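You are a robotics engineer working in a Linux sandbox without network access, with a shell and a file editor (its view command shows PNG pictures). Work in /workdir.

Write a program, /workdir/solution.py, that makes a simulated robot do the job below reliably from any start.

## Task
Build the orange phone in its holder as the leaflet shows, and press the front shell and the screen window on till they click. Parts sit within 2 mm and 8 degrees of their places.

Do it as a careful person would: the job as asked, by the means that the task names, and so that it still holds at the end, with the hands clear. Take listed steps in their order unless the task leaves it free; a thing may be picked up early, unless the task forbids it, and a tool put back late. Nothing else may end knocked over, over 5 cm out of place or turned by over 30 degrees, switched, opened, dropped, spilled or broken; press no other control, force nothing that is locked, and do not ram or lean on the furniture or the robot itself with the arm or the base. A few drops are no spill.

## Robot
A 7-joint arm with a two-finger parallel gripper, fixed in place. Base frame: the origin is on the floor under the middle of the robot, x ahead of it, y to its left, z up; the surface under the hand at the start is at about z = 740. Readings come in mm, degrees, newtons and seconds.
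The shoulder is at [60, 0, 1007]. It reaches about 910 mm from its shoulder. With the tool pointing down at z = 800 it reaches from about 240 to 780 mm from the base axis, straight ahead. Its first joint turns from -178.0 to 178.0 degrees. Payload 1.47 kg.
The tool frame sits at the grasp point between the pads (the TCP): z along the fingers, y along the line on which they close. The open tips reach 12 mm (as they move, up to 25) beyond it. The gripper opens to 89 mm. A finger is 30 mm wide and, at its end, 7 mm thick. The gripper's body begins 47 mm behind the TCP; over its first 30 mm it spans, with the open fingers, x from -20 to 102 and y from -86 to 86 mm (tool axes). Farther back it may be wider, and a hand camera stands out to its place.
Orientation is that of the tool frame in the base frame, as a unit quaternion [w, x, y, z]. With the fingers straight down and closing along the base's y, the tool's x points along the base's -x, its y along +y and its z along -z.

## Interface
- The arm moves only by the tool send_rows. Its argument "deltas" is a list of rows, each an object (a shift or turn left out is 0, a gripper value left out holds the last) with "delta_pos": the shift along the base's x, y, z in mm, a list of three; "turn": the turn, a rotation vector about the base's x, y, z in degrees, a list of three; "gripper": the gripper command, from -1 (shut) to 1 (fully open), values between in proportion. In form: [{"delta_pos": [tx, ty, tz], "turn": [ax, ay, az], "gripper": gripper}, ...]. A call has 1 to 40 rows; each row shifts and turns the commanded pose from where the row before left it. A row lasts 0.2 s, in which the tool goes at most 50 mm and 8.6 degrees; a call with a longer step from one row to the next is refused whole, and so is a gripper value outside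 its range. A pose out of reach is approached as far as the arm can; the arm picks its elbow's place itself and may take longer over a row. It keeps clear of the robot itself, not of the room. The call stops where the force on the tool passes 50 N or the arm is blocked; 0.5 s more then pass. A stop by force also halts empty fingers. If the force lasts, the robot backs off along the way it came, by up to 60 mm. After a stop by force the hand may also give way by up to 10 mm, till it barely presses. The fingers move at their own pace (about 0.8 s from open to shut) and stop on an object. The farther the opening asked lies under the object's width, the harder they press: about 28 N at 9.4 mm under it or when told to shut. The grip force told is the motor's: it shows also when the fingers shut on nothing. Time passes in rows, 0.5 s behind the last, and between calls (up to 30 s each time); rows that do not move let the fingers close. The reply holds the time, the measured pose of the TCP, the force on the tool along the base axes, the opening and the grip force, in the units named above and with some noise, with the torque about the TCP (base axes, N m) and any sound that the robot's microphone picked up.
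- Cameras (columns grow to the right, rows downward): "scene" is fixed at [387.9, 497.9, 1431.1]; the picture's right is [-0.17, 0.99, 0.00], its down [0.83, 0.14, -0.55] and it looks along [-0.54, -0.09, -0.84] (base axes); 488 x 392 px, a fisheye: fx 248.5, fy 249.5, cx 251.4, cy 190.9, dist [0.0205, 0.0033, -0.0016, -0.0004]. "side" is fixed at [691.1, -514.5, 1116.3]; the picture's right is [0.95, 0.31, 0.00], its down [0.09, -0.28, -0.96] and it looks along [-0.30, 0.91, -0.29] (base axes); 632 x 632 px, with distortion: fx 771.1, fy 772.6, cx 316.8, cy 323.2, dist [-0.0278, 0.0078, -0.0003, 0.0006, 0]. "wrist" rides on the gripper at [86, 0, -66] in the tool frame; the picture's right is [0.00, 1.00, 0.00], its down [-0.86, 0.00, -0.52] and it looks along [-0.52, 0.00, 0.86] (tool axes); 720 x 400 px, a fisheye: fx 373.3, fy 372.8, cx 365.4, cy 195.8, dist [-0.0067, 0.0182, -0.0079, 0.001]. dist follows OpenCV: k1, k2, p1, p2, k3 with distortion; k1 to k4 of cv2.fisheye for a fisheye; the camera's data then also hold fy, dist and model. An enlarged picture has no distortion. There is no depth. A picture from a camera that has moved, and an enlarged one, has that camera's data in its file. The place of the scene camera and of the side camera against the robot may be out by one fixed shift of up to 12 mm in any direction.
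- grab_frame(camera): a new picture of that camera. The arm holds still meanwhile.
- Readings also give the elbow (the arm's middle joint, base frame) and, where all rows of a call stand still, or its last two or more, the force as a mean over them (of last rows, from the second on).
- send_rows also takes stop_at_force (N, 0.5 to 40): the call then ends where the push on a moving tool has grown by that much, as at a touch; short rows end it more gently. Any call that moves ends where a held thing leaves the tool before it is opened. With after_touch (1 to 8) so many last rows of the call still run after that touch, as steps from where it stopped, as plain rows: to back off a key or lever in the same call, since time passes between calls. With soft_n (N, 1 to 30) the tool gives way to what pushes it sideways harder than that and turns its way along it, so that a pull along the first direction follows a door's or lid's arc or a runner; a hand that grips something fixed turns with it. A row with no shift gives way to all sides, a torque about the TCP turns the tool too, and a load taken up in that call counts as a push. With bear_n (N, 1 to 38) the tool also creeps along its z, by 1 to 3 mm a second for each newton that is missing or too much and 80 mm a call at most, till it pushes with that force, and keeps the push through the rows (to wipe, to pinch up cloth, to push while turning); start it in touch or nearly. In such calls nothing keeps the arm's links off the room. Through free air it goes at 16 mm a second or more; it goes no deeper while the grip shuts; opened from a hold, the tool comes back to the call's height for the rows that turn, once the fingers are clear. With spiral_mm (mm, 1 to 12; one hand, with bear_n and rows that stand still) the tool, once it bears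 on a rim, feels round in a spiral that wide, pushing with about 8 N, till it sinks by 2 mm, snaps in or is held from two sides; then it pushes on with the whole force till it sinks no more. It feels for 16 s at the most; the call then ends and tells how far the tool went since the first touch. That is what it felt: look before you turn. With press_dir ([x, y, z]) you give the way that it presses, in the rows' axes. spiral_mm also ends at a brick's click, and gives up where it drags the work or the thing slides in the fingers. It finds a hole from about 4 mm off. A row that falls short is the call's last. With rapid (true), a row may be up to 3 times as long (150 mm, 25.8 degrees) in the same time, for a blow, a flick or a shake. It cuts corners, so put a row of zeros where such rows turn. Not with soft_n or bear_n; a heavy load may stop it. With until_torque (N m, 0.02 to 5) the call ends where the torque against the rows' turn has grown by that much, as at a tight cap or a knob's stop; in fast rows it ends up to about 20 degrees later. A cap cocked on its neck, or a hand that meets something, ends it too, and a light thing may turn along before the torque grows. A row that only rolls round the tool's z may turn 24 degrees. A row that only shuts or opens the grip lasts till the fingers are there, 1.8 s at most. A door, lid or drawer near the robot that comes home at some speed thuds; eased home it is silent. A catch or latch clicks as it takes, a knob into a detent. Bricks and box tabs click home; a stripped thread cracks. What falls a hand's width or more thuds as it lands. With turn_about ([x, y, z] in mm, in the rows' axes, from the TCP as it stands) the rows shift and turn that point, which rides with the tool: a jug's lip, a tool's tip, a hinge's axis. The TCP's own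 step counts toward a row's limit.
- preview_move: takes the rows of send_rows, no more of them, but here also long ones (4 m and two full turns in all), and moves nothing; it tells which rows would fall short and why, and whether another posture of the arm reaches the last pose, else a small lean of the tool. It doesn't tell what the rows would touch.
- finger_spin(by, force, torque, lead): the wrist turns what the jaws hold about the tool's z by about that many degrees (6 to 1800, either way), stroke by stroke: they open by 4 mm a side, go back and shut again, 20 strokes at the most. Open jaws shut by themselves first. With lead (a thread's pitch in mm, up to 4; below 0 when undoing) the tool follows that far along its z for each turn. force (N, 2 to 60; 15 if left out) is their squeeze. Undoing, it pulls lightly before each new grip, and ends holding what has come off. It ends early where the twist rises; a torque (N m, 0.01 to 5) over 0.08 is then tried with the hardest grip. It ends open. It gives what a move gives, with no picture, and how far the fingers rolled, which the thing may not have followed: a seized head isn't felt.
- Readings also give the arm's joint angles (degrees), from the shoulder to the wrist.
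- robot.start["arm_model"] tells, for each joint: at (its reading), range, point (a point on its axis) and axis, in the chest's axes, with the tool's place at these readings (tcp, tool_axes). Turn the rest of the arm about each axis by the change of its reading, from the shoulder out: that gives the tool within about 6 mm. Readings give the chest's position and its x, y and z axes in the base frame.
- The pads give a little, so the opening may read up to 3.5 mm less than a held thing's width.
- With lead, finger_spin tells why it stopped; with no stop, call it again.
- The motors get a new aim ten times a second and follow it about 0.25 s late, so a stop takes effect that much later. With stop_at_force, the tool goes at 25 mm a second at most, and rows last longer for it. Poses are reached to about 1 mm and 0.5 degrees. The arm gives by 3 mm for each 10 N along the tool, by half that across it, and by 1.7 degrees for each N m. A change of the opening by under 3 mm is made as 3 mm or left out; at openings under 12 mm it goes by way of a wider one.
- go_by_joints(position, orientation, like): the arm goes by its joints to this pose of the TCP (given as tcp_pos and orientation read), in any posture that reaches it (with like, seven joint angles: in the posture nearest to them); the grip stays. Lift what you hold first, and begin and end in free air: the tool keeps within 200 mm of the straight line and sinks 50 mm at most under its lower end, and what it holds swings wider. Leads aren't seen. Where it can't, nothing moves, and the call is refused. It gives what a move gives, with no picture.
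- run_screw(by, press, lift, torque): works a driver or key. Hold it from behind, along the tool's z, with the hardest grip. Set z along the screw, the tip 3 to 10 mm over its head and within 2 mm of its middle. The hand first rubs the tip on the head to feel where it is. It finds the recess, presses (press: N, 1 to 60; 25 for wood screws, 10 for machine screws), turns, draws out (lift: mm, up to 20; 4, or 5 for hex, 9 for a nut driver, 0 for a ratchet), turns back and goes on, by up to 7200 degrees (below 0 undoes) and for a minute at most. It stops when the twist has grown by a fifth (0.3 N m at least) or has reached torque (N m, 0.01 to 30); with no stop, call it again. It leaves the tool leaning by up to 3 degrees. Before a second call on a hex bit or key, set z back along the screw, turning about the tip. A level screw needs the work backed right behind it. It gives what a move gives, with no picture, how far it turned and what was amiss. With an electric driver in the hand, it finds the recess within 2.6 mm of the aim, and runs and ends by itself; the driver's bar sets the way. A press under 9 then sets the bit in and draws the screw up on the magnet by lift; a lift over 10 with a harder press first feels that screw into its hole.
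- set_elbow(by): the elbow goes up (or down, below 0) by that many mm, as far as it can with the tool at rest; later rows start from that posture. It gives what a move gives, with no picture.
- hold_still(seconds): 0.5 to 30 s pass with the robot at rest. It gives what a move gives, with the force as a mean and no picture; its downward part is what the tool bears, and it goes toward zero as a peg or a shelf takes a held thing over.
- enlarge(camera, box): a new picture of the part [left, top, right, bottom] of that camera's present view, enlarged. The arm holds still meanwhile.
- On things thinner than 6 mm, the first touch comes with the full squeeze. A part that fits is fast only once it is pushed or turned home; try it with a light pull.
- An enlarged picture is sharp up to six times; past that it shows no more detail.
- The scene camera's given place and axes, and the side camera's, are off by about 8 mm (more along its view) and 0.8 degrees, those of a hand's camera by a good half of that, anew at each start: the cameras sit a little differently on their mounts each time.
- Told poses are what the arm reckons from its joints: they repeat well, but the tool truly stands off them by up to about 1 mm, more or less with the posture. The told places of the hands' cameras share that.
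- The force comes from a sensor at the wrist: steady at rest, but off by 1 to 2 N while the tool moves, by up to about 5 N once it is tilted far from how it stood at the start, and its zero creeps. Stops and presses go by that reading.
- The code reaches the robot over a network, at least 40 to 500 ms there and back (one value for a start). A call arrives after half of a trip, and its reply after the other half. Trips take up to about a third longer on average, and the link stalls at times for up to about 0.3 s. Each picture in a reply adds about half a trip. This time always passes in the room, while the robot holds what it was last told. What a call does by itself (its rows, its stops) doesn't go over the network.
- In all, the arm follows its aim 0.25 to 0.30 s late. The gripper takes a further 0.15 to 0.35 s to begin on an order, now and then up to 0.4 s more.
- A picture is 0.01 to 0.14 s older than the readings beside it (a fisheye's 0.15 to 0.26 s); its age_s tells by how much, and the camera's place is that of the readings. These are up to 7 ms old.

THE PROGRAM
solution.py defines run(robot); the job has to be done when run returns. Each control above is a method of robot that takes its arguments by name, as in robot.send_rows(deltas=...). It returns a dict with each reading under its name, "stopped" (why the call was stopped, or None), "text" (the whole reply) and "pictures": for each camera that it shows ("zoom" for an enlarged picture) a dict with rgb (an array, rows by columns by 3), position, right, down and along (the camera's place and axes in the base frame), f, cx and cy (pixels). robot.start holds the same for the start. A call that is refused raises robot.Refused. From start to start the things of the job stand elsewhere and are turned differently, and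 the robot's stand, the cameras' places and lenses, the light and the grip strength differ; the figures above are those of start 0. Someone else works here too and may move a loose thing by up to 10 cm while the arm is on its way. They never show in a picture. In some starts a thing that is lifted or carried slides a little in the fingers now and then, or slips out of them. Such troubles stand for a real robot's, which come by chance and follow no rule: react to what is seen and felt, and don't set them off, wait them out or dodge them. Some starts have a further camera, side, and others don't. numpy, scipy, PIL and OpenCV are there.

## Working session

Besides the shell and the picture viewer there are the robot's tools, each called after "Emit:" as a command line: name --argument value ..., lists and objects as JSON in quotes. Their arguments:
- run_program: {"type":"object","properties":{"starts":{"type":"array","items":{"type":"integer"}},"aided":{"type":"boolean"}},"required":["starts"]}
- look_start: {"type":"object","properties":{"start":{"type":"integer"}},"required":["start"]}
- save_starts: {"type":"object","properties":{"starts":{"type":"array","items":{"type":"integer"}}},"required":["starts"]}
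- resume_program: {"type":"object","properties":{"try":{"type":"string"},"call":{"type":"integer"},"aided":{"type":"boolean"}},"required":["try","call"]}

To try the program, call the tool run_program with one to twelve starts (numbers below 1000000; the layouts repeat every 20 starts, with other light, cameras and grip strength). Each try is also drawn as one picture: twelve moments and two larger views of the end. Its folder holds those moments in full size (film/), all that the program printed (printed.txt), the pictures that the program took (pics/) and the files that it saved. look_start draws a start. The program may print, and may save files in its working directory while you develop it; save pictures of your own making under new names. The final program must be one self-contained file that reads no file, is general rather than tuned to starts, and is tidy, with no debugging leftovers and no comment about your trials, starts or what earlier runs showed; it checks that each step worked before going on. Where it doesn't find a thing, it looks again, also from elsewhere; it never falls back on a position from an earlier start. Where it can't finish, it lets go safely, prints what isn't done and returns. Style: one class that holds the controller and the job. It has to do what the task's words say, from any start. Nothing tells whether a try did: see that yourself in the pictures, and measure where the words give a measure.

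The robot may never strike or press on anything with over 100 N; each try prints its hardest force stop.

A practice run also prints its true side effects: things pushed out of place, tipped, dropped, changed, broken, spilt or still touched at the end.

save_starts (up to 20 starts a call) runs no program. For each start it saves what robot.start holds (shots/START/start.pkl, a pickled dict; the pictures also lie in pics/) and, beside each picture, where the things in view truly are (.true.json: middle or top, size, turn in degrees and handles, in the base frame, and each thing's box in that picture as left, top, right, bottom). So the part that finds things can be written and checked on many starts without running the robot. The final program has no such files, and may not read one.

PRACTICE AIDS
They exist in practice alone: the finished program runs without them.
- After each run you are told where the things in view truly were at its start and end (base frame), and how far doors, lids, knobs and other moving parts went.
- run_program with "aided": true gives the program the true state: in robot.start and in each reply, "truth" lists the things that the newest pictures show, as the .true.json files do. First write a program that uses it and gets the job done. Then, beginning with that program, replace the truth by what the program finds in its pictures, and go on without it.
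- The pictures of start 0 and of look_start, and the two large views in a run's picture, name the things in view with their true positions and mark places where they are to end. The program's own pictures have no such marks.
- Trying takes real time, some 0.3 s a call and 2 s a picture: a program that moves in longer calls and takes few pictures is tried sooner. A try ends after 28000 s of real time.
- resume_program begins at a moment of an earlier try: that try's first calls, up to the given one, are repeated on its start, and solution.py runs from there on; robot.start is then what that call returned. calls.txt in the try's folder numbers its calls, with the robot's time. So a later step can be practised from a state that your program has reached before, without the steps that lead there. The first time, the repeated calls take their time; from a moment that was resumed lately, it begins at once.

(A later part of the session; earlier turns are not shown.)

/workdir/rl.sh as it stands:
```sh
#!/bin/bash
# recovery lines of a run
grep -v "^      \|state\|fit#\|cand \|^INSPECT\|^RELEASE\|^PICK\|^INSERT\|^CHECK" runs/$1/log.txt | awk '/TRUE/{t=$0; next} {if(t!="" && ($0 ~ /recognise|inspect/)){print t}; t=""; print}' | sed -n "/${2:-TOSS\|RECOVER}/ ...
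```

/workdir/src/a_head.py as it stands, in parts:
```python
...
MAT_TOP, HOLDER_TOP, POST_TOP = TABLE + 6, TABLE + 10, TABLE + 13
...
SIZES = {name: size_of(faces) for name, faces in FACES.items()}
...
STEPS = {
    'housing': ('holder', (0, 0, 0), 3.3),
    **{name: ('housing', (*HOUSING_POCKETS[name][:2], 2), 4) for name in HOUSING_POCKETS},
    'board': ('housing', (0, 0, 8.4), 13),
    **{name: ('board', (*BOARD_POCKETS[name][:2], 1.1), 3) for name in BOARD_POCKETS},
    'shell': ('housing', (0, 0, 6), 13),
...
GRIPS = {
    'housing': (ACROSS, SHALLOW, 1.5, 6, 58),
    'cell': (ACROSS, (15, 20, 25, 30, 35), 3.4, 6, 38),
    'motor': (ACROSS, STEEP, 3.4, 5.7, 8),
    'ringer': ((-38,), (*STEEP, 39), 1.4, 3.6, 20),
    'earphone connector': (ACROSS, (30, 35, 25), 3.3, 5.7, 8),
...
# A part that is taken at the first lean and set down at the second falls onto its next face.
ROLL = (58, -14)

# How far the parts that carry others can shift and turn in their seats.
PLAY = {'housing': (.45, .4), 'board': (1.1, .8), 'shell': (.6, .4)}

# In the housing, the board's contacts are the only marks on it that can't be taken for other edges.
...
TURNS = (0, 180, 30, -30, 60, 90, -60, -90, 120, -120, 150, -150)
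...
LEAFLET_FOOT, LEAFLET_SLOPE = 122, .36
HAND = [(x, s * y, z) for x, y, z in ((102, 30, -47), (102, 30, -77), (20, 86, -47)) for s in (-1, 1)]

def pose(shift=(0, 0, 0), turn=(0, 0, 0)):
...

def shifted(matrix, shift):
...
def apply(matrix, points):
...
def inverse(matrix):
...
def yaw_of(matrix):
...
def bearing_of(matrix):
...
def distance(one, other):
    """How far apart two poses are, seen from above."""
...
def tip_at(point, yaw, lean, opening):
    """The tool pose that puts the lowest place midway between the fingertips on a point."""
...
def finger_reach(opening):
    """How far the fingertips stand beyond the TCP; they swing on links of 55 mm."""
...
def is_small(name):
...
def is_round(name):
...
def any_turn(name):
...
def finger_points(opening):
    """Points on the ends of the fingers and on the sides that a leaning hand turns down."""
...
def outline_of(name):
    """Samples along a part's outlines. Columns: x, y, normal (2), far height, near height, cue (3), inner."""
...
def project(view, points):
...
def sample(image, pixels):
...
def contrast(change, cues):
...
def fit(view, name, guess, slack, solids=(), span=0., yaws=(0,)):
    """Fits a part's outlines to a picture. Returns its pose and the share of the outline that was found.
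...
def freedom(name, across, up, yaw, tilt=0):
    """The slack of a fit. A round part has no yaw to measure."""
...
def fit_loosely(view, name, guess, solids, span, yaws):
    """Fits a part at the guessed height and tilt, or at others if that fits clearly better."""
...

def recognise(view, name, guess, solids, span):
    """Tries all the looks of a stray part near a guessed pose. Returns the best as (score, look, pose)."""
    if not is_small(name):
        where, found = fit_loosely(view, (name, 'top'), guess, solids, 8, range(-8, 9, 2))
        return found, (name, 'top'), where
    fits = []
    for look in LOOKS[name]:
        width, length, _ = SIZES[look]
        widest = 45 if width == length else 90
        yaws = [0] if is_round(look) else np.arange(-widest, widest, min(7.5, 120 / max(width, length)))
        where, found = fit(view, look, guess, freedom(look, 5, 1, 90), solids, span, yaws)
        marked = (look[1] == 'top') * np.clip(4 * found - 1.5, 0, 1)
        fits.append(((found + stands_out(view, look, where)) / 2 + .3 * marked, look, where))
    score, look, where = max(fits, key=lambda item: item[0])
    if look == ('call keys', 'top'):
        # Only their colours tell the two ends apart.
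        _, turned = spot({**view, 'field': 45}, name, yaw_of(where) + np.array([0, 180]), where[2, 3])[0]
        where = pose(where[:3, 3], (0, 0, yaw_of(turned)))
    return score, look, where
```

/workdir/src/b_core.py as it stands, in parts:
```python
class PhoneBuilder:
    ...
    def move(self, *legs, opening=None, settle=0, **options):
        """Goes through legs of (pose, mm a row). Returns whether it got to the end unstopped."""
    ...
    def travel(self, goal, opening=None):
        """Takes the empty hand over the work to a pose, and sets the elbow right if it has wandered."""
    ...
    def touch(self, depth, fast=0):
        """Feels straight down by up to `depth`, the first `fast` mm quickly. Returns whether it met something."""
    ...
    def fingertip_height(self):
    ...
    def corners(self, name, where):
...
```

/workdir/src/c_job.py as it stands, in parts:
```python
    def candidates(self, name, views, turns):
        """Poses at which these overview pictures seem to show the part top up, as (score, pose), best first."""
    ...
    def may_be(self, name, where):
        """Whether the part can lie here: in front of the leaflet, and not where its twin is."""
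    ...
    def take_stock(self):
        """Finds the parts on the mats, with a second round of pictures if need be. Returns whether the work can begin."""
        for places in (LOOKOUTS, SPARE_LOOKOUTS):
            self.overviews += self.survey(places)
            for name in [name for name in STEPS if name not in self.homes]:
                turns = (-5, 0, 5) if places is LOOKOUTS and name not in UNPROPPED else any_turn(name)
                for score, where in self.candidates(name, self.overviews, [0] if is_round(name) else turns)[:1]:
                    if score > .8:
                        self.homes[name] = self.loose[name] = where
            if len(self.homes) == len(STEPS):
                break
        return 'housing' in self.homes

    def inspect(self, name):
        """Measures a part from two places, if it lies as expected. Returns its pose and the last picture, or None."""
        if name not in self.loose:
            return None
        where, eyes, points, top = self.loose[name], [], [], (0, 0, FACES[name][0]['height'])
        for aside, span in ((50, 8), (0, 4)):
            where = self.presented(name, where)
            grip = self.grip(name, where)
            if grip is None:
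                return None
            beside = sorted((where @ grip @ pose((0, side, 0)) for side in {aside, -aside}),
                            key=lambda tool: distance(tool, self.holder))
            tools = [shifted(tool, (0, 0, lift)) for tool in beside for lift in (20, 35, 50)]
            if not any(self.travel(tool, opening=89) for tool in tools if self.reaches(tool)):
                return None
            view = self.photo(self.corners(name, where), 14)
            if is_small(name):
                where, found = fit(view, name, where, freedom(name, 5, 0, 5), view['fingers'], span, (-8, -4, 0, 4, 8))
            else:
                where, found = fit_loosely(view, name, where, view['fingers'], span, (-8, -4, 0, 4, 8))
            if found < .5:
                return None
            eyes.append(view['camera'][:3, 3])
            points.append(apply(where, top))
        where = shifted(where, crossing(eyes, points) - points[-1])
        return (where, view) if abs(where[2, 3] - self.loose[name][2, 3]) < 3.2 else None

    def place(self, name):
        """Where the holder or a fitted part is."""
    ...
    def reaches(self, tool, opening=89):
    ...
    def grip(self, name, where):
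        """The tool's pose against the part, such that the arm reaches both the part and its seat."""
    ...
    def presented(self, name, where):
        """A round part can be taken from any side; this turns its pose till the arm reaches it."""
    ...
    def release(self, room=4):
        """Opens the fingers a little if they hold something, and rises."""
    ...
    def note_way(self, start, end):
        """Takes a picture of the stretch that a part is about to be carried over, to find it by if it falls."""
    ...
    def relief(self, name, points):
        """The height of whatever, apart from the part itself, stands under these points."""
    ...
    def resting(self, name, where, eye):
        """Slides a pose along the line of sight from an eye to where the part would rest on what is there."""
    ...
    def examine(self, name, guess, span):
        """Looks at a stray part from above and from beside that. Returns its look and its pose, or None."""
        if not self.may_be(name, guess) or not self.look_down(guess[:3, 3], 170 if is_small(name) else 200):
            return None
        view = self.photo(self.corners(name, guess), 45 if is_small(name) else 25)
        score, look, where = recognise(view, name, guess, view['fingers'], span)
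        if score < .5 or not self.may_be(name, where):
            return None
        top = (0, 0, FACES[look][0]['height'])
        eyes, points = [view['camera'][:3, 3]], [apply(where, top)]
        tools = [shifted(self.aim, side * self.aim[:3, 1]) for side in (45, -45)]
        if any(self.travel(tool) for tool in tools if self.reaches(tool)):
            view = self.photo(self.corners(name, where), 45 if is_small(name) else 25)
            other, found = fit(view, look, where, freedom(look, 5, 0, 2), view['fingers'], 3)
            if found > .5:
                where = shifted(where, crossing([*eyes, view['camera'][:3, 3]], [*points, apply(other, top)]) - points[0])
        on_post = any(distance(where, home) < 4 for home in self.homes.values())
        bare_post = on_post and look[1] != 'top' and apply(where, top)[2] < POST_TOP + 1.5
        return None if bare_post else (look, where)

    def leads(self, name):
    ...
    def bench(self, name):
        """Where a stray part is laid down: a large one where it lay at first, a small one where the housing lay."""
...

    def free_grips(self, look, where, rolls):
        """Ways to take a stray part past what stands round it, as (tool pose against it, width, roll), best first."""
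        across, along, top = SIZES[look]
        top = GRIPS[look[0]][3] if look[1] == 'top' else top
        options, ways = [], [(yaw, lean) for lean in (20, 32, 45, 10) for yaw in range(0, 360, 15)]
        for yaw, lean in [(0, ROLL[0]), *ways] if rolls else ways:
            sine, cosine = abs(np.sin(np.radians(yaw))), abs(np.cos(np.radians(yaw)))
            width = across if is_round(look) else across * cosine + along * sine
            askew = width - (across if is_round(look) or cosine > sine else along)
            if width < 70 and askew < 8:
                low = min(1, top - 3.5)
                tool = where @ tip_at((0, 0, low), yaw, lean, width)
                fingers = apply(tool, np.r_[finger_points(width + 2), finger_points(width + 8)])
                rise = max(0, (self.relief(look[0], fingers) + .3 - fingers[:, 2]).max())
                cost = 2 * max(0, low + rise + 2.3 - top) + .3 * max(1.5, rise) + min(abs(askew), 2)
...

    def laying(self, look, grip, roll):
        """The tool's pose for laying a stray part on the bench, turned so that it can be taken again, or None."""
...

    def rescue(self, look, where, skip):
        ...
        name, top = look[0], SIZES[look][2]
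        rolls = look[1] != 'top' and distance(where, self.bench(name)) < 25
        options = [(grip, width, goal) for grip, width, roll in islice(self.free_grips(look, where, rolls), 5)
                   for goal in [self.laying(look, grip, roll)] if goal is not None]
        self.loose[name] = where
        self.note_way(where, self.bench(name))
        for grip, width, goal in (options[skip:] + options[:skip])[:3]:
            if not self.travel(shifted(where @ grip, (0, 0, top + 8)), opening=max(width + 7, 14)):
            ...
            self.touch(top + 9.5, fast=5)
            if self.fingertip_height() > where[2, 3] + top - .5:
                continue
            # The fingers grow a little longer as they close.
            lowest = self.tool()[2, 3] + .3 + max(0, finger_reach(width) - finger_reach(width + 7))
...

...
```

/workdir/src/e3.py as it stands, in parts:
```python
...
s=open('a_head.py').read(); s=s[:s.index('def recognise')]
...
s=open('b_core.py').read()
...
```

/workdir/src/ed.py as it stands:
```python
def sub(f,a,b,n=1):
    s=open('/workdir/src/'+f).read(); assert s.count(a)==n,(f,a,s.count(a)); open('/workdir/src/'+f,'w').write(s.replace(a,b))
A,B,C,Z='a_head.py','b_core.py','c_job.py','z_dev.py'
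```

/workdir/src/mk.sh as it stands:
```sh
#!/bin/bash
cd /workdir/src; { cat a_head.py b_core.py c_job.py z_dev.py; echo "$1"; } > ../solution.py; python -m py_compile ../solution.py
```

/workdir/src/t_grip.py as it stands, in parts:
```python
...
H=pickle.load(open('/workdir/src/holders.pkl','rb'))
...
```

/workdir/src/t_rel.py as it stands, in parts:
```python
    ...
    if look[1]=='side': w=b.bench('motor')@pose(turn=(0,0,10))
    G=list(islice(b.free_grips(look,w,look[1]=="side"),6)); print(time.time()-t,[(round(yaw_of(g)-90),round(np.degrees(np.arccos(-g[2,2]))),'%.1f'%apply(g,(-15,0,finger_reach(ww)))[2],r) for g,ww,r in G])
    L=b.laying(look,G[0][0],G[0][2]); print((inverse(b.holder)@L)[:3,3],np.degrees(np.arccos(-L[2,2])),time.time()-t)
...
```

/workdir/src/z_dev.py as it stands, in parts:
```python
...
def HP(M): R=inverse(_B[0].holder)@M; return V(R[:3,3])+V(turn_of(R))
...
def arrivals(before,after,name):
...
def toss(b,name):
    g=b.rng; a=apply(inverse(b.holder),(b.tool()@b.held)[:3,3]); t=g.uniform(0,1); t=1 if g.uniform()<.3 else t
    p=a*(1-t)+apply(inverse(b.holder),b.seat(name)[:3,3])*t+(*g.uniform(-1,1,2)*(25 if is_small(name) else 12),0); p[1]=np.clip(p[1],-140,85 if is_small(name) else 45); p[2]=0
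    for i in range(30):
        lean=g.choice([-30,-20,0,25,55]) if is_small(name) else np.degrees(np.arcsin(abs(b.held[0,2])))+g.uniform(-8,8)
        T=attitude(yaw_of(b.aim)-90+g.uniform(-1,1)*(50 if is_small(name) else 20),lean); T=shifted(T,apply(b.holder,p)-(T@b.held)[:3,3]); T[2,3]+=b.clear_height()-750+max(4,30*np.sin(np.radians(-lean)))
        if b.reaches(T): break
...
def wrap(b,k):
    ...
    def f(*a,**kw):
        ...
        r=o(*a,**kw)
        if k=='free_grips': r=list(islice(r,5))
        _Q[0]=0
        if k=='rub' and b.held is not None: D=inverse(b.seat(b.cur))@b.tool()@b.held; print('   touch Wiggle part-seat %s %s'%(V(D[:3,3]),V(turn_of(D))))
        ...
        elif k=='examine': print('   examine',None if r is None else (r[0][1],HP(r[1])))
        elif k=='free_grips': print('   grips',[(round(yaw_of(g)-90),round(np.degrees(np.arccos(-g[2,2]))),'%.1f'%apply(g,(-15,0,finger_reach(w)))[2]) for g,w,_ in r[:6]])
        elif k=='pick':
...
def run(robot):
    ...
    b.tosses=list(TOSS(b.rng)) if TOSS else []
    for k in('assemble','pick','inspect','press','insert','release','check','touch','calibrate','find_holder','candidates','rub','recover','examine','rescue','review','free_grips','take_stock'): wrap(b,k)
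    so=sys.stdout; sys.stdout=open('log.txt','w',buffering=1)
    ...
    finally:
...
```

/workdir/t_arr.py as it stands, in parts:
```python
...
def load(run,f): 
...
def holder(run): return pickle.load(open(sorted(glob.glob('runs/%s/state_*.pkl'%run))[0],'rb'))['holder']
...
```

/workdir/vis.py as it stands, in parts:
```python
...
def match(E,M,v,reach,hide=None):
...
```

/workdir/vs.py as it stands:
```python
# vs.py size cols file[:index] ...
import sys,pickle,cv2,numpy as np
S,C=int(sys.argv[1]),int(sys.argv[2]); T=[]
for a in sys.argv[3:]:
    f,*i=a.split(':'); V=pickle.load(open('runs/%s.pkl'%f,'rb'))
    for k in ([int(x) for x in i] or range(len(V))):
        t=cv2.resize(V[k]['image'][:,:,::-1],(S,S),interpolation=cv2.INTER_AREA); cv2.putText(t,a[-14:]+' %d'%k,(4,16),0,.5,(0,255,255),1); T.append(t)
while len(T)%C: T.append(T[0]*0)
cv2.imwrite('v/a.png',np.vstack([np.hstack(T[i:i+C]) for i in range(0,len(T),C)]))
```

```bash
cd /workdir; for r in 82 84 85 93; do ls runs/025_start$r/survey*; grep -n "held thing left" runs/025_start$r/log.txt | cut -c1-60; done
```

```text
runs/025_start82/survey_39.pkl
runs/025_start82/survey_450.pkl
883:      443 send t=924.0 p=[299.2, 311.9, 796.1] F=[0.4, -
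runs/025_start84/survey_289.pkl
runs/025_start84/survey_305.pkl
runs/025_start84/survey_316.pkl
runs/025_start84/survey_37.pkl
runs/025_start84/survey_430.pkl
runs/025_start84/survey_434.pkl
runs/025_start84/survey_446.pkl
runs/025_start84/survey_491.pkl
runs/025_start84/survey_499.pkl
841:      423 send t=971.4 p=[351.5, -249.8, 798.5] F=[0.3, 
975:      484 send t=1115.9 p=[437.9, 33.0, 794.3] F=[0.1, -
runs/025_start85/survey_112.pkl
runs/025_start85/survey_37.pkl
runs/025_start85/survey_94.pkl
134:      87 send t=187.0 p=[540.6, -253.9, 799.0] F=[-0.2, 
runs/025_start93/survey_35.pkl
runs/025_start93/survey_498.pkl
runs/025_start93/survey_502.pkl
runs/025_start93/survey_520.pkl
runs/025_start93/survey_691.pkl
998:      493 send t=1001.8 p=[559.5, 220.1, 802.7] F=[-0.3,
1423:      762 send t=1580.9 p=[582.9, 248.3, 793.9] F=[-1.0
```

```bash
cd /workdir; python vs.py 470 4 025_start82/survey_450:0:1 025_start84/survey_491:0:1 025_start85/survey_94:2:3 025_start93/survey_498:0:1
```

```text
Traceback (most recent call last):
  File "/workdir/vs.py", line 7, in <module>
    t=cv2.resize(V[k]['image'][:,:,::-1],(S,S),interpolation=cv2.INTER_AREA); cv2.putText(t,a[-14:]+' %d'%k,(4,16),0,.5,(0,255,255),1); T.append(t)
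                 ~^^^
IndexError: list index out of range
```

View /workdir/v/a.png

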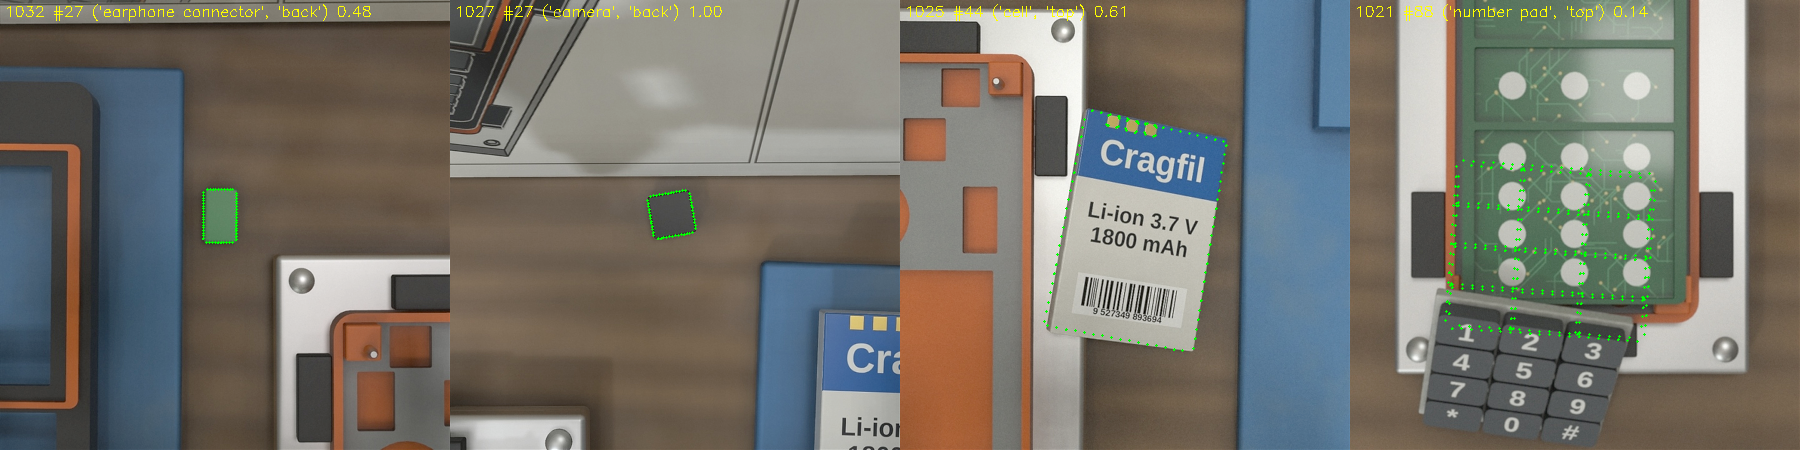

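```bash
cd /workdir; python - <<'EOF'
import pickle
for f in ['025_start82/survey_450','025_start84/survey_491','025_start84/survey_499','025_start85/survey_94','025_start85/survey_112','025_start93/survey_498','025_start93/survey_502']:
    print(f,len(pickle.load(open('runs/%s.pkl'%f,'rb'))))
EOF
python vs.py 400 4 025_start82/survey_450:0 025_start84/survey_491:0 025_start85/survey_94:0 025_start93/survey_498:0
```

```text
025_start82/survey_450 1
025_start84/survey_491 2
025_start84/survey_499 1
025_start85/survey_94 1
025_start85/survey_112 5
025_start93/survey_498 2
025_start93/survey_502 1
```

View /workdir/v/a.png

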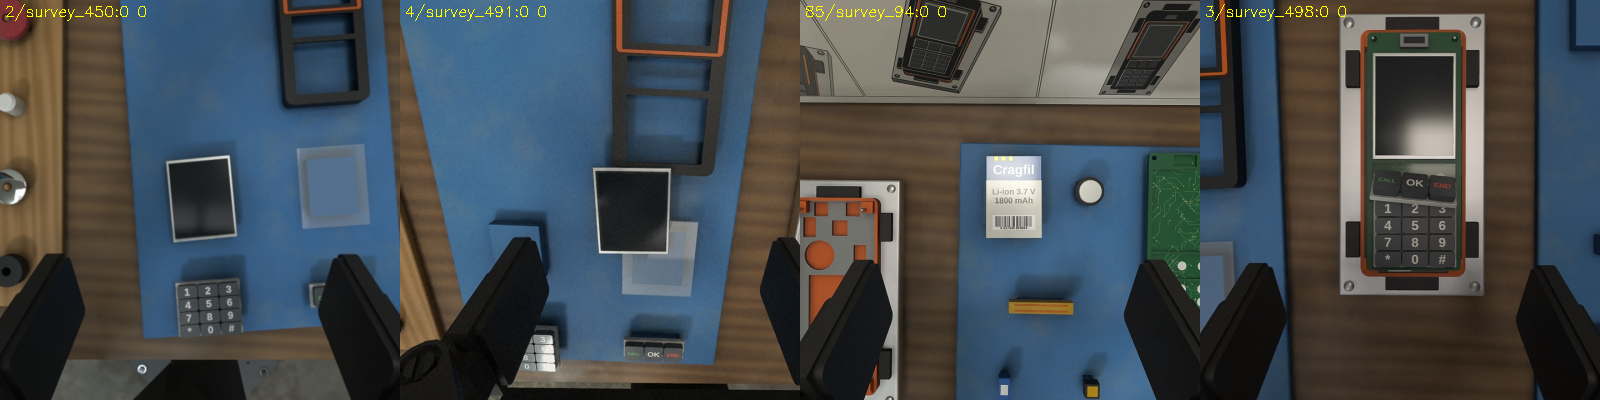

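```bash
cd /workdir/src; cp a_head.py a_head.027; cp b_core.py b_core.027; cp c_job.py c_job.027; cat > e8.py <<'EOF'
from ed import *
sub(A,'''def recognise(view, name, guess, solids, span):
    """Tries all the looks of a stray part near a guessed pose. Returns the best as (score, look, pose)."""
    if not is_small(name):
        where, found = fit_loosely(view, (name, 'top'), guess, solids, 8, range(-8, 9, 2))
        return found, (name, 'top'), where
''','''def askew(view, look, guess):
    """Poses round a guess, level or tilted, at which a large part's outlines match a picture, best first."""
    outline, eye = outline_of(look), view['camera'][:3, 3]
    outline = outline[::1 + len(outline) // 130]
    points, normals = outline[:, [0, 1, 4]], outline[:, 2:5] * (1, 1, 0)
    grain = max(SIZES[look]) ** .6 / 10
    soft = cv2.GaussianBlur(view['image'], (0, 0), .6 * grain * view['focal'][0] / np.linalg.norm(guess[:3, 3] - eye))
    shifts = np.array([(x, y, 0) for x in range(-15, 16) for y in range(-15, 16)]) * 1.2 * grain
    offsets = (project(view, guess[:3, 3] + shifts) - project(view, guess[:3, 3]))[:, None]
    steepest, matches = np.degrees(np.arctan2(25, SIZES[look][1::-1])), []
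    for share, way in [(0, 0)] + [(share, np.radians(way)) for share in (.3, .65, 1) for way in range(0, 360, 45)]:
        tilt = share * steepest * (np.cos(way), np.sin(way))
        for yaw in range(-40, 41, 4):
            where = guess @ pose(turn=(0, 0, yaw)) @ pose(turn=(*tilt, 0))
            inside, outside = (sample(soft, project(view, apply(where, points + side * normals)) + offsets)
                               for side in (-grain, grain))
            score = np.tanh(contrast(inside - outside, outline[:, 6:9]) / 15).mean(1)
            matches.append((score.max(), share, shifted(where, shifts[score.argmax()])))
    matches.sort(key=lambda match: -match[0])
    return [next(where for _, share, where in matches if not share)] + [where for _, _, where in matches[:6]]


def recognise(view, name, guess, solids, span):
    """Tries all the looks of a stray part near a guessed pose. Returns the best as (score, look, pose)."""
    if not is_small(name):
        look, fits = (name, 'top'), []
        for where in askew(view, look, guess):
            for _ in range(3):
                where, found = fit(view, look, where, freedom(look, 5, 5, 5, 8), solids, 2.5, (-2, 0, 2))
            fits.append((found, look, where))
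        return max(fits, key=lambda item: item[0])
''')
EOF
python e8.py; cd ..; cat > t_ask.py <<'EOF'
import sys,pickle,re,glob,time
exec(open('/workdir/src/a_head.py').read())
np.set_printoptions(precision=1,suppress=True)
for run in sys.argv[1:]:
  for d in sorted(glob.glob('runs/'+run+'*')):
    L=open(d+'/log.txt').read().split('\n'); cur=None; n=0; seen=set()
    st=sorted(glob.glob(d+'/state_*.pkl'),key=lambda s:int(s.split('_')[-1][:-4])); H=pickle.load(open(st[-1],'rb'))['holder']
    for i,l in enumerate(L):
        if l.startswith('EXAMINE'):
            T=[x for x in L[i:i+12] if 'TRUE' in x]; F=[x for x in L[i:i+14] if 'fit#' in x]
            if not F or '/top' not in F[0]: continue
            k=int(re.search(r'fit#(\d+)',F[0])[1]); f=pickle.load(open(d+'/fit%04d.pkl'%k,'rb')); name=f['name'][0]
            if is_small(name) or not T: continue
            c=np.array([float(x) for x in re.search(r'\[(.*?)\]',T[0])[1].split()]); g=inverse(H)@f['guess']
            e=np.linalg.norm(g[:2,3]-c[:2])
            key=(T[0],round(e/12))
            if key in seen: continue
            seen.add(key)
            v=f['view']; v['image']=cv2.imread(d+'/img%04d.jpg'%v['id'])[:,:,::-1].astype(np.float32)
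            guess=pose(f['guess'][:3,3],(0,0,yaw_of(H))); t=time.time()
            s,look,w=recognise(v,name,guess,f['solids'],3.5); R=inverse(H)@w
            print(d[-4:],k,name,'lead off %.0f'%e,'s=%.2f'%s,'err',apply(R,(0,0,SIZES[name][2]/2))-c,'yaw %.0f tilt %.0f'%(yaw_of(R),np.degrees(np.arccos(R[2,2]))),'| true',re.search('yaw.*tilt \S+',T[0])[0],'%.0fs'%(time.time()-t),flush=True)
EOF
python t_ask.py 027
```

```text
1020 37 cell lead off 154 s=0.36 err [ -56.4 -161.2  -13.6] yaw -1 tilt 14 | true yaw 6 tilt 0 5s
1020 43 cell lead off 15 s=0.93 err [-0.6 -1.  -1.3] yaw 6 tilt 3 | true yaw 6 tilt 0 6s
1020 49 cell lead off 2 s=0.92 err [-0.4 -1.1 -1.4] yaw 6 tilt 4 | true yaw 6 tilt 0 6s
1020 53 cell lead off 2 s=0.90 err [ 0.3 -1.2 -1. ] yaw 0 tilt 4 | true yaw -0 tilt 0 7s
1021 88 number pad lead off 36 s=0.20 err [ 6.2 21.6  5.7] yaw -9 tilt 6 | true yaw -9 tilt 34 7s
1021 91 number pad lead off 198 s=0.30 err [-198.     6.3   -4.2] yaw 1 tilt 7 | true yaw -9 tilt 34 6s
1021 97 number pad lead off 199 s=0.30 err [-197.7  -11.5   -4. ] yaw 1 tilt 7 | true yaw -9 tilt 34 7s
1021 106 number pad lead off 43 s=0.21 err [ 9.4 21.6  7.4] yaw -3 tilt 26 | true yaw -9 tilt 34 7s
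1025 30 cell lead off 199 s=0.47 err [-176.4  -98.7    7.4] yaw -1 tilt 16 | true yaw -10 tilt 16 7s
1025 36 cell lead off 19 s=0.89 err [ 0.  -0.5  0.4] yaw -10 tilt 17 | true yaw -10 tilt 16 6s
1025 39 cell lead off 5 s=0.88 err [ 0.2 -0.5 -0.9] yaw -10 tilt 16 | true yaw -10 tilt 16 9s
1025 51 cell lead off 222 s=0.36 err [-184.7 -100.4    9.6] yaw -2 tilt 18 | true yaw -10 tilt 16 9s
1025 54 cell lead off 196 s=0.47 err [-176.4 -103.5    7.6] yaw -1 tilt 18 | true yaw -10 tilt 16 9s
1025 81 cell lead off 220 s=0.33 err [-184.8 -100.9    2.3] yaw -2 tilt 1 | true yaw -10 tilt 16 7s
1026 98 screen lead off 2 s=0.90 err [-0.1  0.1 -0.1] yaw 1 tilt 10 | true yaw 1 tilt 10 7s
1026 102 screen lead off 0 s=0.99 err [ 0.4 -0.3  0.5] yaw 2 tilt 1 | true yaw 2 tilt 0 5s
1028 32 cell lead off 11 s=0.91 err [-1.6 -0.2 -1.1] yaw 13 tilt 4 | true yaw 13 tilt 0 8s
1028 38 cell lead off 1 s=0.94 err [-1.5 -0.  -1.9] yaw 13 tilt 4 | true yaw 13 tilt 0 8s
1028 42 cell lead off 1 s=0.33 err [-2.   0.7 -0.5] yaw 0 tilt 8 | true yaw 180 tilt 0 9s
1033 16 housing lead off 18 s=1.00 err [-0.3 -0.9 -3. ] yaw 21 tilt 0 | true yaw 21 tilt 0 8s
1033 19 housing lead off 1 s=1.00 err [-0.1 -0.9 -3.1] yaw 21 tilt 0 | true yaw 21 tilt 0 7s
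1033 26 housing lead off 2 s=1.00 err [ 0.7 -1.3 -2.6] yaw 3 tilt 0 | true yaw 2 tilt 0 8s
1035 89 number pad lead off 1 s=0.73 err [-0.9  0.8  0.2] yaw -18 tilt 0 | true yaw -18 tilt 0 7s
1035 93 number pad lead off 1 s=0.70 err [-0.6  0.9 -0.7] yaw -6 tilt 1 | true yaw -6 tilt 0 9s/workdir/t_ask.py:22: SyntaxWarning: invalid escape sequence '\S'
  print(d[-4:],k,name,'lead off %.0f'%e,'s=%.2f'%s,'err',apply(R,(0,0,SIZES[name][2]/2))-c,'yaw %.0f tilt %.0f'%(yaw_of(R),np.degrees(np.arccos(R[2,2]))),'| true',re.search('yaw.*tilt \S+',T[0])[0],'%.0fs'%(time.time()-t),flush=True)
```

```bash
cd /workdir/src; cat > e9.py <<'EOF'
from ed import *
sub(A,"HAND = [(x, s * y, z) for x, y, z in ((102, 30, -47), (102, 30, -77), (20, 86, -47)) for s in (-1, 1)]",
"""HAND = [(x, s * y, z) for x, y, z in ((102, 30, -47), (102, 30, -77), (20, 86, -47), (-58, 35, -84), (-55, 55, -230))
        for s in (-1, 1)]""")
sub(C,"""            if is_small(name):
                guesses = [pose(point - (0, 0, height), (0, 0, yaw_of(self.holder)))
                           for point in arrivals(before, view, name) if before['fitted'] == view['fitted']
                           or (abs(apply(inverse(self.holder), point)[:2]) > (32, 71)).any()]
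                for guess in [guess for guess in guesses if self.may_be(name, guess)][:4]:
                    yield self.resting(name, guess, eye), 3.5
            for score, where in self.candidates(name, [view], any_turn(name))[:2]:
                if score > (.8 if is_small(name) else .55):
                    yield self.resting(name, where, eye), 3.5
""","""            changes = [pose(point - (0, 0, height), (0, 0, yaw_of(self.holder)))
                       for point in arrivals(before, view, name) if before['fitted'] == view['fitted']
                       or (abs(apply(inverse(self.holder), point)[:2]) > (32, 71)).any()]
            for guess in [guess for guess in changes if self.may_be(name, guess)][:4 if is_small(name) else 2]:
                yield self.resting(name, guess, eye), 3.5
            for score, guess in self.candidates(name, [view], any_turn(name))[:2]:
                if score > (.8 if is_small(name) else .6):
                    yield self.resting(name, guess, eye), 3.5
""")
sub(C,"""self.corners(name, guess), 45 if is_small(name) else 25)
        score, look, where = recognise(view, name, guess, view['fingers'], span)
        if score < .5 or""","""self.corners(name, guess), 45)
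        score, look, where = recognise(view, name, guess, view['fingers'], span)
        if score < (.5 if is_small(name) else .56) or""")
sub(C,"self.corners(name, where), 45 if is_small(name) else 25)","self.corners(name, where), 45)")
sub(C,"""        bare_post = on_post and look[1] != 'top' and apply(where, top)[2] < POST_TOP + 1.5
        return None if bare_post else (look, where)
""","""        if on_post and look[1] != 'top' and apply(where, top)[2] < POST_TOP + 1.5:
            return None
        gap = where[2, 3] - self.relief(name, where[None, :3, 3])[0]
        if abs(gap) < 2.5 and where[2, 2] > .996:
            where = pose(where[:3, 3] - (0, 0, gap), (0, 0, yaw_of(where)))
        return look, where
""")
s=open('c_job.py').read()
a=s.index("    def free_grips("); b=s.index("    def laying(")
s=s[:a]+'''    def fingers_clear(self, name, tool, *openings):
        """How far the fingers would have to rise from this pose to be clear of what stands round a stray part."""
        fingers = apply(tool, np.concatenate([finger_points(opening) for opening in openings]))
        return max(0, (self.relief(name, fingers) + .3 - fingers[:, 2]).max())

    def free_grips(self, look, where, bite, rolls=False):
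        """Ways to take a stray part by at least `bite` mm, as (tool pose against it, width, roll), best first."""
        name, (across, along, top) = look[0], SIZES[look]
        top = GRIPS[name][3] if look[1] == 'top' else top
        low, options = min(.5, top - 3.5), []
        ways = [(yaw, lean, end) for lean in (20, 32, 45, 10) for yaw in range(0, 360, 15)
                for end in ((0,) if is_small(name) else (0, -.36, .36))]
        for yaw, lean, end in [(0, ROLL[0], 0), *ways] if rolls else ways:
            sine, cosine = abs(np.sin(np.radians(yaw))), abs(np.cos(np.radians(yaw)))
            width = across if is_round(look) else across * cosine + along * sine
            slant = width - (across if is_round(look) or cosine > sine else along)
            if width < 70 and slant < 8:
                point = apply(pose(turn=(0, 0, yaw)), (0, end * (along if cosine > sine else across), low))
                tool = where @ tip_at(point, yaw, lean, width)
                rise = self.fingers_clear(name, tool, width + 2, width + 8)
                if top - low - rise > bite:
                    cost = 2 * max(0, low + rise + 2.3 - top) + .3 * max(1.5, rise) + min(abs(slant), 2) + 3 * abs(end)
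                    options.append((round(cost, 1), shifted(tool, (0, 0, rise)), width, lean))
        for _, tool, width, lean in sorted(options, key=lambda option: option[0]):
            if self.reaches(tool, width + 8) and self.reaches(shifted(tool, (0, 0, 30)), width + 8):
                yield inverse(where) @ tool, width, (ROLL[0] - ROLL[1]) * (lean == ROLL[0])

    def slides(self, look, where):
        """Shifts along the ground that bring a stray part to where it can be taken, shortest first."""
        name, (across, along, _) = look[0], SIZES[look]
        under = apply(where, [(x, y, 0) for x in np.linspace(1 - across / 2, across / 2 - 1, 12)
                              for y in np.linspace(1 - along / 2, along / 2 - 1, 12)])
        level = self.relief(name, where[None, :3, 3])[0]
        ways = [apply(pose(turn=(0, 0, yaw_of(self.holder) + angle)), (1, 0, 0)) for angle in range(0, 360, 45)]

        def bumps(shift):
            return (self.relief(name, under + shift) > level + 1).sum()

        def borne(shift):
            return self.relief(name, where[None, :3, 3] + shift)[0] > level - 1

        for far in range(8, 45 if is_small(name) else 120, 4):
            ways = [way for way in ways if bumps(far * way) <= bumps(0) and borne((far + 2) * way)]
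            for way in ways:
                if all(any(self.free_grips(look, shifted(where, mm * way), 2)) for mm in (far - 3, far)):
                    yield far * way

    def drag(self, look, where):
        """Slides a stray part under a fingertip to where it can be taken. Returns whether it found a way to."""
        name, top = look[0], apply(where, (0, 0, SIZES[look][2]))
        tips = [tip_at(top, yaw_of(self.holder) + turn, lean, -2) for lean in (30, 45, 58, 15) for turn in TURNS]
        for shift in islice(self.slides(look, where), 4):
            for tip in tips:
                tools = tip, shifted(tip, shift / 2), shifted(tip, shift)
                if (all(self.reaches(tool, 0) and not self.fingers_clear(name, tool, -2) for tool in tools)
                        and self.travel(shifted(tip, (0, 0, 9)), opening=0)):
                    if self.touch(12, fast=4):
                        start = shifted(self.aim, (0, 0, -1.2))
                        self.move((start, .6), (shifted(start, shift), 2), settle=2)
                        self.loose[name] = shifted(where, shift)
                    self.release()
                    return True
        return False

'''+s[b:]
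open('c_job.py','w').write(s)
sub(C,'''        rolls = look[1] != 'top' and distance(where, self.bench(name)) < 25
        options = [(grip, width, goal) for grip, width, roll in islice(self.free_grips(look, where, rolls), 5)
                   for goal in [self.laying(look, grip, roll)] if goal is not None]
        self.loose[name] = where
        self.note_way(where, self.bench(name))
''','''        self.loose[name] = where
        self.note_way(where, self.bench(name))
        if (skip % 3 == 2 or not any(self.free_grips(look, where, 2))) and self.drag(look, where):
            return
        rolls = look[1] != 'top' and distance(where, self.bench(name)) < 25
        options = [(grip, width, goal) for grip, width, roll in islice(self.free_grips(look, where, .5, rolls), 5)
                   for goal in [self.laying(look, grip, roll)] if goal is not None]
''')
sub(C,'''            if self.fingertip_height() > where[2, 3] + top - .5:
                continue
''','''            if self.fingertip_height() > self.corners(look, where)[:, 2].max() - .5:
                continue
''')
sub(Z,"""        if k=='free_grips': r=list(islice(r,5))
""","""        if k=='free_grips' and a[2]<1: r=list(islice(r,5))
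""")
sub(Z,"elif k=='free_grips': print(","elif k=='drag': print('   drag',r,HP(b.loose[a[0][0]])); b.summary+=['drag']*r\n        elif k=='free_grips' and a[2]<1: print(")
sub(Z,"'free_grips','take_stock')","'free_grips','take_stock','drag')")
sub(Z,"round(yaw_of(g)-90),round(np.degrees(np.arccos(-g[2,2])))","round(yaw_of(g)-90),round(np.degrees(np.arccos(-g[2,2]))),round(_)")
EOF
python e9.py; ./mk.sh ""; cat t_all.py; cat t_rel.py
```

```text
exec(open('/workdir/src/t_grip.py').read().split("if __name__")[0])
T=pickle.load(open('/workdir/src/truth.pkl','rb'))
def up(j):
    m=s['arm_model']; link=pose((0,0,1007)); P=[]
    for a,p,t in zip(np.array(m['axis']),np.array(m['point']),np.array(j)-m['at']):
        P.append(apply(link,p)); link=link@pose(p,a*t); link[:3,3]-=link[:3,:3]@p
    return P[2]
for L in (4,5,6,8,19):
    b.holder=level(H[L]); b.holder[2,3]=750; b.fitted={k:np.eye(4) for k in('housing','board','shell')}; b.elbow_side=-1 if bearing_of(b.holder)>0 else 1
    out=[]; J=[]
    for n in STEPS:
        w=T[L].get(n)
        if w is None: continue
        if is_round(n): w=pose(w[:3,3],(0,0,yaw_of(b.holder)))
        g=b.grip(n,w)
        if g is None: out.append(n+' NONE'); continue
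        lean=round(np.degrees(np.arccos(-g[2,2]))); yaw=round(yaw_of(g)-90+360)%360
        lifts=[next((l for l in(20,35,50) if b.reaches(shifted(w@g,np.add(sh,(0,0,l))))),None) for sh in(-50*b.holder[:3,0]*np.sign(apply(inverse(b.holder),w[:3,3])[0]),(0,0,0))]
        if lean!=GRIPS[n][1][0] or yaw!=GRIPS[n][0][0]%360 or lifts!=[20,20]: out.append('%s y%d l%d%s'%(n[:6],yaw,lean,'' if lifts==[20,20] else str(lifts)))
        J+=[b.posture(w@g),b.posture(b.seat(n)@g)]
    sv=[next(((yaw,lean) for yaw, lean in ((0, 31), (0, 22), (0, 12), (180, 31), (0, 0), (180, 15)) if b.reaches(b.viewpoint(apply(b.holder,(x,y,0)),yaw_of(b.holder)+yaw,lean,290))),None) for x,y in LOOKOUTS]
    cal=''.join(str(int(b.posture(b.viewpoint(b.holder[:3,3],yaw_of(b.holder)+y,l,190)) is not None)) for y,l in ((0, 25), (60, 25), (0, 45), (-60, 20), (0, 5)))
    J=np.array(J); print(L,'j1',int(J[:,0].min()),int(J[:,0].max()),'x',int(min(up(j)[0] for j in J)),cal,b.posture(lookout(bearing_of(b.holder))) is not None,[x for x in sv if x!=(0,31)],'; '.join(out))
exec(open('/workdir/src/t_grip.py').read().split("if __name__")[0])
import time,glob
np.set_printoptions(precision=1)
run='025_start91'; st=pickle.load(open('/workdir/runs/%s/'%run+sorted([f.split('/')[-1] for f in glob.glob('/workdir/runs/%s/state_*'%run)],key=lambda f:int(f[6:-4]))[14],'rb'))
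b.holder=st['holder']; b.hand_eye=st['hand_eye']; b.elbow_side=st['elbow_side']
V=pickle.load(open('/workdir/runs/%s/survey_39.pkl'%run,'rb'))
b.survey=lambda places: V
t=time.time(); print(b.take_stock(),len(b.homes),time.time()-t)
b.fitted=st['fitted']; print(list(b.fitted))
for n in b.fitted: b.loose.pop(n)
for look,p,yaw in ((('right diode','back'),(48,15.6,-10),-49),(('right diode','top'),(17.5,43,4),-36),(('right diode','side'),(-210,10,-4),0)):
    w=b.holder@pose(p,(0,0,yaw)); t=time.time()
    if look[1]=='side': w=b.bench('motor')@pose(turn=(0,0,10))
    G=list(islice(b.free_grips(look,w,look[1]=="side"),6)); print(time.time()-t,[(round(yaw_of(g)-90),round(np.degrees(np.arccos(-g[2,2]))),'%.1f'%apply(g,(-15,0,finger_reach(ww)))[2],r) for g,ww,r in G])
    L=b.laying(look,G[0][0],G[0][2]); print((inverse(b.holder)@L)[:3,3],np.degrees(np.arccos(-L[2,2])),time.time()-t)
    print((inverse(b.holder)@b.resting('right diode',w,apply(b.holder,(100,0,290))))[:3,3],time.time()-t)
```

```bash
cd /workdir/src; cat > t_hand.py <<'EOF'
exec(open('/workdir/src/t_grip.py').read().split("if __name__")[0])
T=pickle.load(open('/workdir/src/truth.pkl','rb'))
NEW=list(HAND); OLD=HAND[:6]
for L in range(20):
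    b.holder=level(H[L]); b.holder[2,3]=750; b.fitted={k:np.eye(4) for k in('housing','board','shell')}; b.elbow_side=-1 if bearing_of(b.holder)>0 else 1
    out=[]
    for n in STEPS:
        w=T[L].get(n)
        if w is None: continue
        if is_round(n): w=b.presented(n,pose(w[:3,3],(0,0,yaw_of(b.holder))))
        G=[]
        for HAND in (OLD,NEW):
            g=b.grip(n,w); G.append(None if g is None else (round(yaw_of(g)-90+360)%360,round(np.degrees(np.arccos(-g[2,2])))))
        if G[0]!=G[1] or g is None: out.append((n,G))
        if g is not None:
            ok=[any(b.reaches(shifted(w@g@pose((0,s,0)),(0,0,l))) for s in ss for l in (20,35,50)) for ss in ((50,-50),(0,))]
            if not all(ok): out.append((n,'view',ok))
    print(L,out)
EOF
python t_hand.py 2>&1 | tr '\n' ' '; cd ..; ./rl.sh 027_start1026 "TOSS mouth" | grep -v "recognise\|^EXAMINE" | head -44
```

```text
0 [] 1 [] 2 [] 3 [] 4 [] 5 [] 6 [] 7 [] 8 [] 9 [] 10 [] 11 [] 12 [] 13 [] 14 [] 15 [] 16 [] 17 [] 18 [] 19 [] TOSS mouthpiece [-6.2 -52.8 0] 25
RECOVER mouthpiece
   arrivals#182 ['[-6.6 -47]', '[40.9 -119]']
   TRUE [-6.5 -48.3 5] yaw 0 tilt 90 [751.0, 761.0]
   examine ('back', '[-6.0 -49.0 3][-0.0 0.0 -0]')
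RESCUE ('mouthpiece', 'back') [-6.0 -49.0 3][-0.0 0.0 -0] 0
   grips [(0, 20, '1.0'), (15, 20, '1.0'), (30, 20, '1.5'), (45, 20, '1.0'), (-225, 20, '1.3')]
   touch False tip 3.4 proud -4.5
   touch True part-seat [-236.0 73.5 -4] [0.1 -0.0 32]
   TRUE [-224.6 14.3 -0] yaw 32 tilt 90 [745.0, 755.0]
   examine ('side', '[-224.8 14.7 -7][-0.0 0.0 31]')
RESCUE ('mouthpiece', 'side') [-224.8 14.7 -7][-0.0 0.0 31] 0
   grips [(0, 58, '3.0'), (0, 20, '3.1'), (-180, 20, '3.1'), (0, 32, '3.1'), (-180, 32, '3.1')]
   touch True tip -4.4 proud -12.4
   touch True part-seat [-235.7 74.2 0] [-64.5 -39.0 53]
   TRUE [-230.6 17.3 -1] yaw 73 tilt 180 [746.0, 752.0]
   examine ('back', '[-231.2 17.7 -4][0.0 0.0 62]')
RESCUE ('mouthpiece', 'back') [-231.2 17.7 -4][0.0 0.0 62] 0
   grips [(0, 58, '1.0'), (0, 20, '1.0'), (15, 20, '1.0'), (30, 20, '1.0'), (45, 20, '1.0')]
   touch True tip -4.2 proud -12.2
   touch True part-seat [-235.0 74.2 -0] [-63.9 -38.7 53]
   TRUE [-228.6 16.3 -0] yaw 62 tilt 90 [745.0, 755.0]
   examine ('side', '[-228.6 16.8 -5][0.0 0.0 61]')
RESCUE ('mouthpiece', 'side') [-228.6 16.8 -5][0.0 0.0 61] 0
   grips [(0, 58, '1.3'), (0, 20, '1.4'), (-180, 20, '1.4'), (0, 32, '1.4'), (-180, 32, '1.4')]
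   touch True tip -4.1 proud -12.1
   touch True part-seat [-235.1 73.3 0] [-64.4 -38.9 53]
   TRUE [-228.6 16.3 -1] yaw 52 tilt 0 [746.0, 752.0]
   examine ('top', '[-229.4 16.7 -4][0.0 0.0 62]')
   recover True
=> mouthpiece False off  picks 1 touches 4 t=664 real 442
ASSEMBLE mouthpiece
   TRUE [-228.6 16.3 -1] yaw 52 tilt 0 [746.0, 752.0]
   inspect [-229.4 16.5 -4][-0.0 0.0 62]
   touch True tip -4.1 proud -12.1
   pick True low 2.2 lean 25 dz 0
   touch False part-seat [-0.3 0.5 1] [-6.5 -0.0 0]
   insert True
   touch True tip 7.4 proud -0.5
   check True
=> mouthpiece True off [-0.3 -0] picks 2 touches 5 t=731 real 552
ASSEMBLE board
   TRUE [215.9 50.0 3] yaw -1 tilt 0 [753.0, 756.0]
   inspect [215.8 50.4 2][0.0 0.0 -0]
```

```bash
cd /workdir/src; cat > t_drag.py <<'EOF'
exec(open('/workdir/src/t_grip.py').read().split("if __name__")[0])
import time,glob
np.set_printoptions(precision=1,suppress=True)
run='027_start1032'; F=sorted(glob.glob('/workdir/runs/%s/state_*'%run),key=lambda f:int(f.split('_')[-1][:-4]))
st=pickle.load(open(F[3],'rb')); b.__dict__.update({k:v for k,v in st.items() if k in('holder','hand_eye','elbow_side','homes','loose','fitted')})
b.overviews=pickle.load(open('/workdir/runs/%s/survey_0.pkl'%run,'rb')); print(list(b.fitted))
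def t(look,p,yaw):
    w=b.holder@pose(p,(0,0,yaw)); t=time.time(); f=any(b.free_grips(look,w,2))
    S=list(islice(b.slides(look,w),2)); print(look,p,f,[s@b.holder[:3,:3] for s in S],'%.0fs'%(time.time()-t),flush=True)
t(('earphone connector','back'),(-54.7,90.4,-10),-90)
t(('camera','back'),(47,0,-10),10)
t(('camera','back'),(20,112,-10),10)
for n in list(STEPS)[:-1]: b.loose.pop(n,None); b.fitted.setdefault(n,np.eye(4))
t(('window','top'),(-110,-10,-4),4)
t(('window','top'),(-150,10,-4),-12)
t(('window','top'),(-5,10,17),-12)
t(('window','top'),(-20,30,17),12)
EOF
python t_drag.py
```

```text
['housing']
('earphone connector', 'back') (-54.7, 90.4, -10) False [array([ 8., -0., -0.]), array([ 5.7, -5.7,  0. ])] 15s
('camera', 'back') (47, 0, -10) True [array([ 8., -0., -0.]), array([ 5.7,  5.7, -0. ])] 6s
('camera', 'back') (20, 112, -10) False [array([-0., -8.,  0.]), array([-8.5, -8.5,  0. ])] 26s
('window', 'top') (-110, -10, -4) False [array([36., -0., -0.]), array([40., -0., -0.])] 38s
('window', 'top') (-150, 10, -4) False [array([80., -0., -0.]), array([-100.,    0.,    0.])] 106s
('window', 'top') (-5, 10, 17) True [array([-0., -8.,  0.]), array([ 5.7, -5.7,  0. ])] 5s
('window', 'top') (-20, 30, 17) True [array([ 8., -0., -0.]), array([ 5.7,  5.7, -0. ])] 3s
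```

```bash
cd /workdir/src; sed -i '/^t((/d' t_drag.py; cat >> t_drag.py <<'EOF'
w=b.holder@pose((-5,10,17),(0,0,-12))
print({n:round(b.place(n)[2,3]-b.holder[2,3],1) for n in ('board','shell','screen')})
for g,ww,r in islice(b.free_grips(('window','top'),w,2),4): print(round(yaw_of(g)-90),round(np.degrees(np.arccos(-g[2,2]))),apply(inverse(b.holder)@w@g,[(-15,s*(ww/2+1),finger_reach(ww)) for s in(-1,1)]).ravel(),ww)
EOF
python t_drag.py
```

```text
['housing']
{'board': np.float64(8.4), 'shell': np.float64(6.0), 'screen': np.float64(9.5)}
90 20 [-27.5 -14.8  15.8 -15.5  41.8  15.8] 55.9
-90 20 [-15.5  41.8  15.8 -27.5 -14.8  15.8] 55.900000000000006
90 10 [-27.5 -14.8  15.8 -15.5  41.8  15.8] 55.9
-90 10 [-15.5  41.8  15.8 -27.5 -14.8  15.8] 55.900000000000006
```

```bash
cd /workdir/src; cat > e10.py <<'EOF'
from ed import *
sub(C,"width + 2, width + 8)","width + 1, width + 8)")
sub(C,"shifted(where, mm * way), 2))","shifted(where, mm * way), FIRM_BITE))")
sub(C,"self.free_grips(look, where, 2))","self.free_grips(look, where, FIRM_BITE))")
sub(A,"ROLL = (58, -14)\n","ROLL = (58, -14)\n\n# How far the fingertips have to get below the top of a stray part for a sure grip.\nFIRM_BITE = 2.3\n")
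sub(Z,"lean=g.choice([-30,-20,0,25,55]) if is_small(name) else np.degrees(np.arcsin(abs(b.held[0,2])))+g.uniform(-8,8)","lean=g.choice([-30,-20,0,25,55]) if is_small(name) else np.degrees(np.arcsin(abs(b.held[0,2])))+g.uniform(-8,8)")
sub(Z,"t=1 if g.uniform()<.3 else t","t=1 if g.uniform()<.15 else t")
sub(Z,"(50 if is_small(name) else 20)","(50 if is_small(name) else 12)")
EOF
python e10.py; ./mk.sh "short(); TOSS=lambda g:[str(g.choice(SMALL)),str(g.choice(['cell','housing','board'])),str(g.choice(['screen','number pad','call keys','shell'])),'window']"
```

```text
(no output)
```

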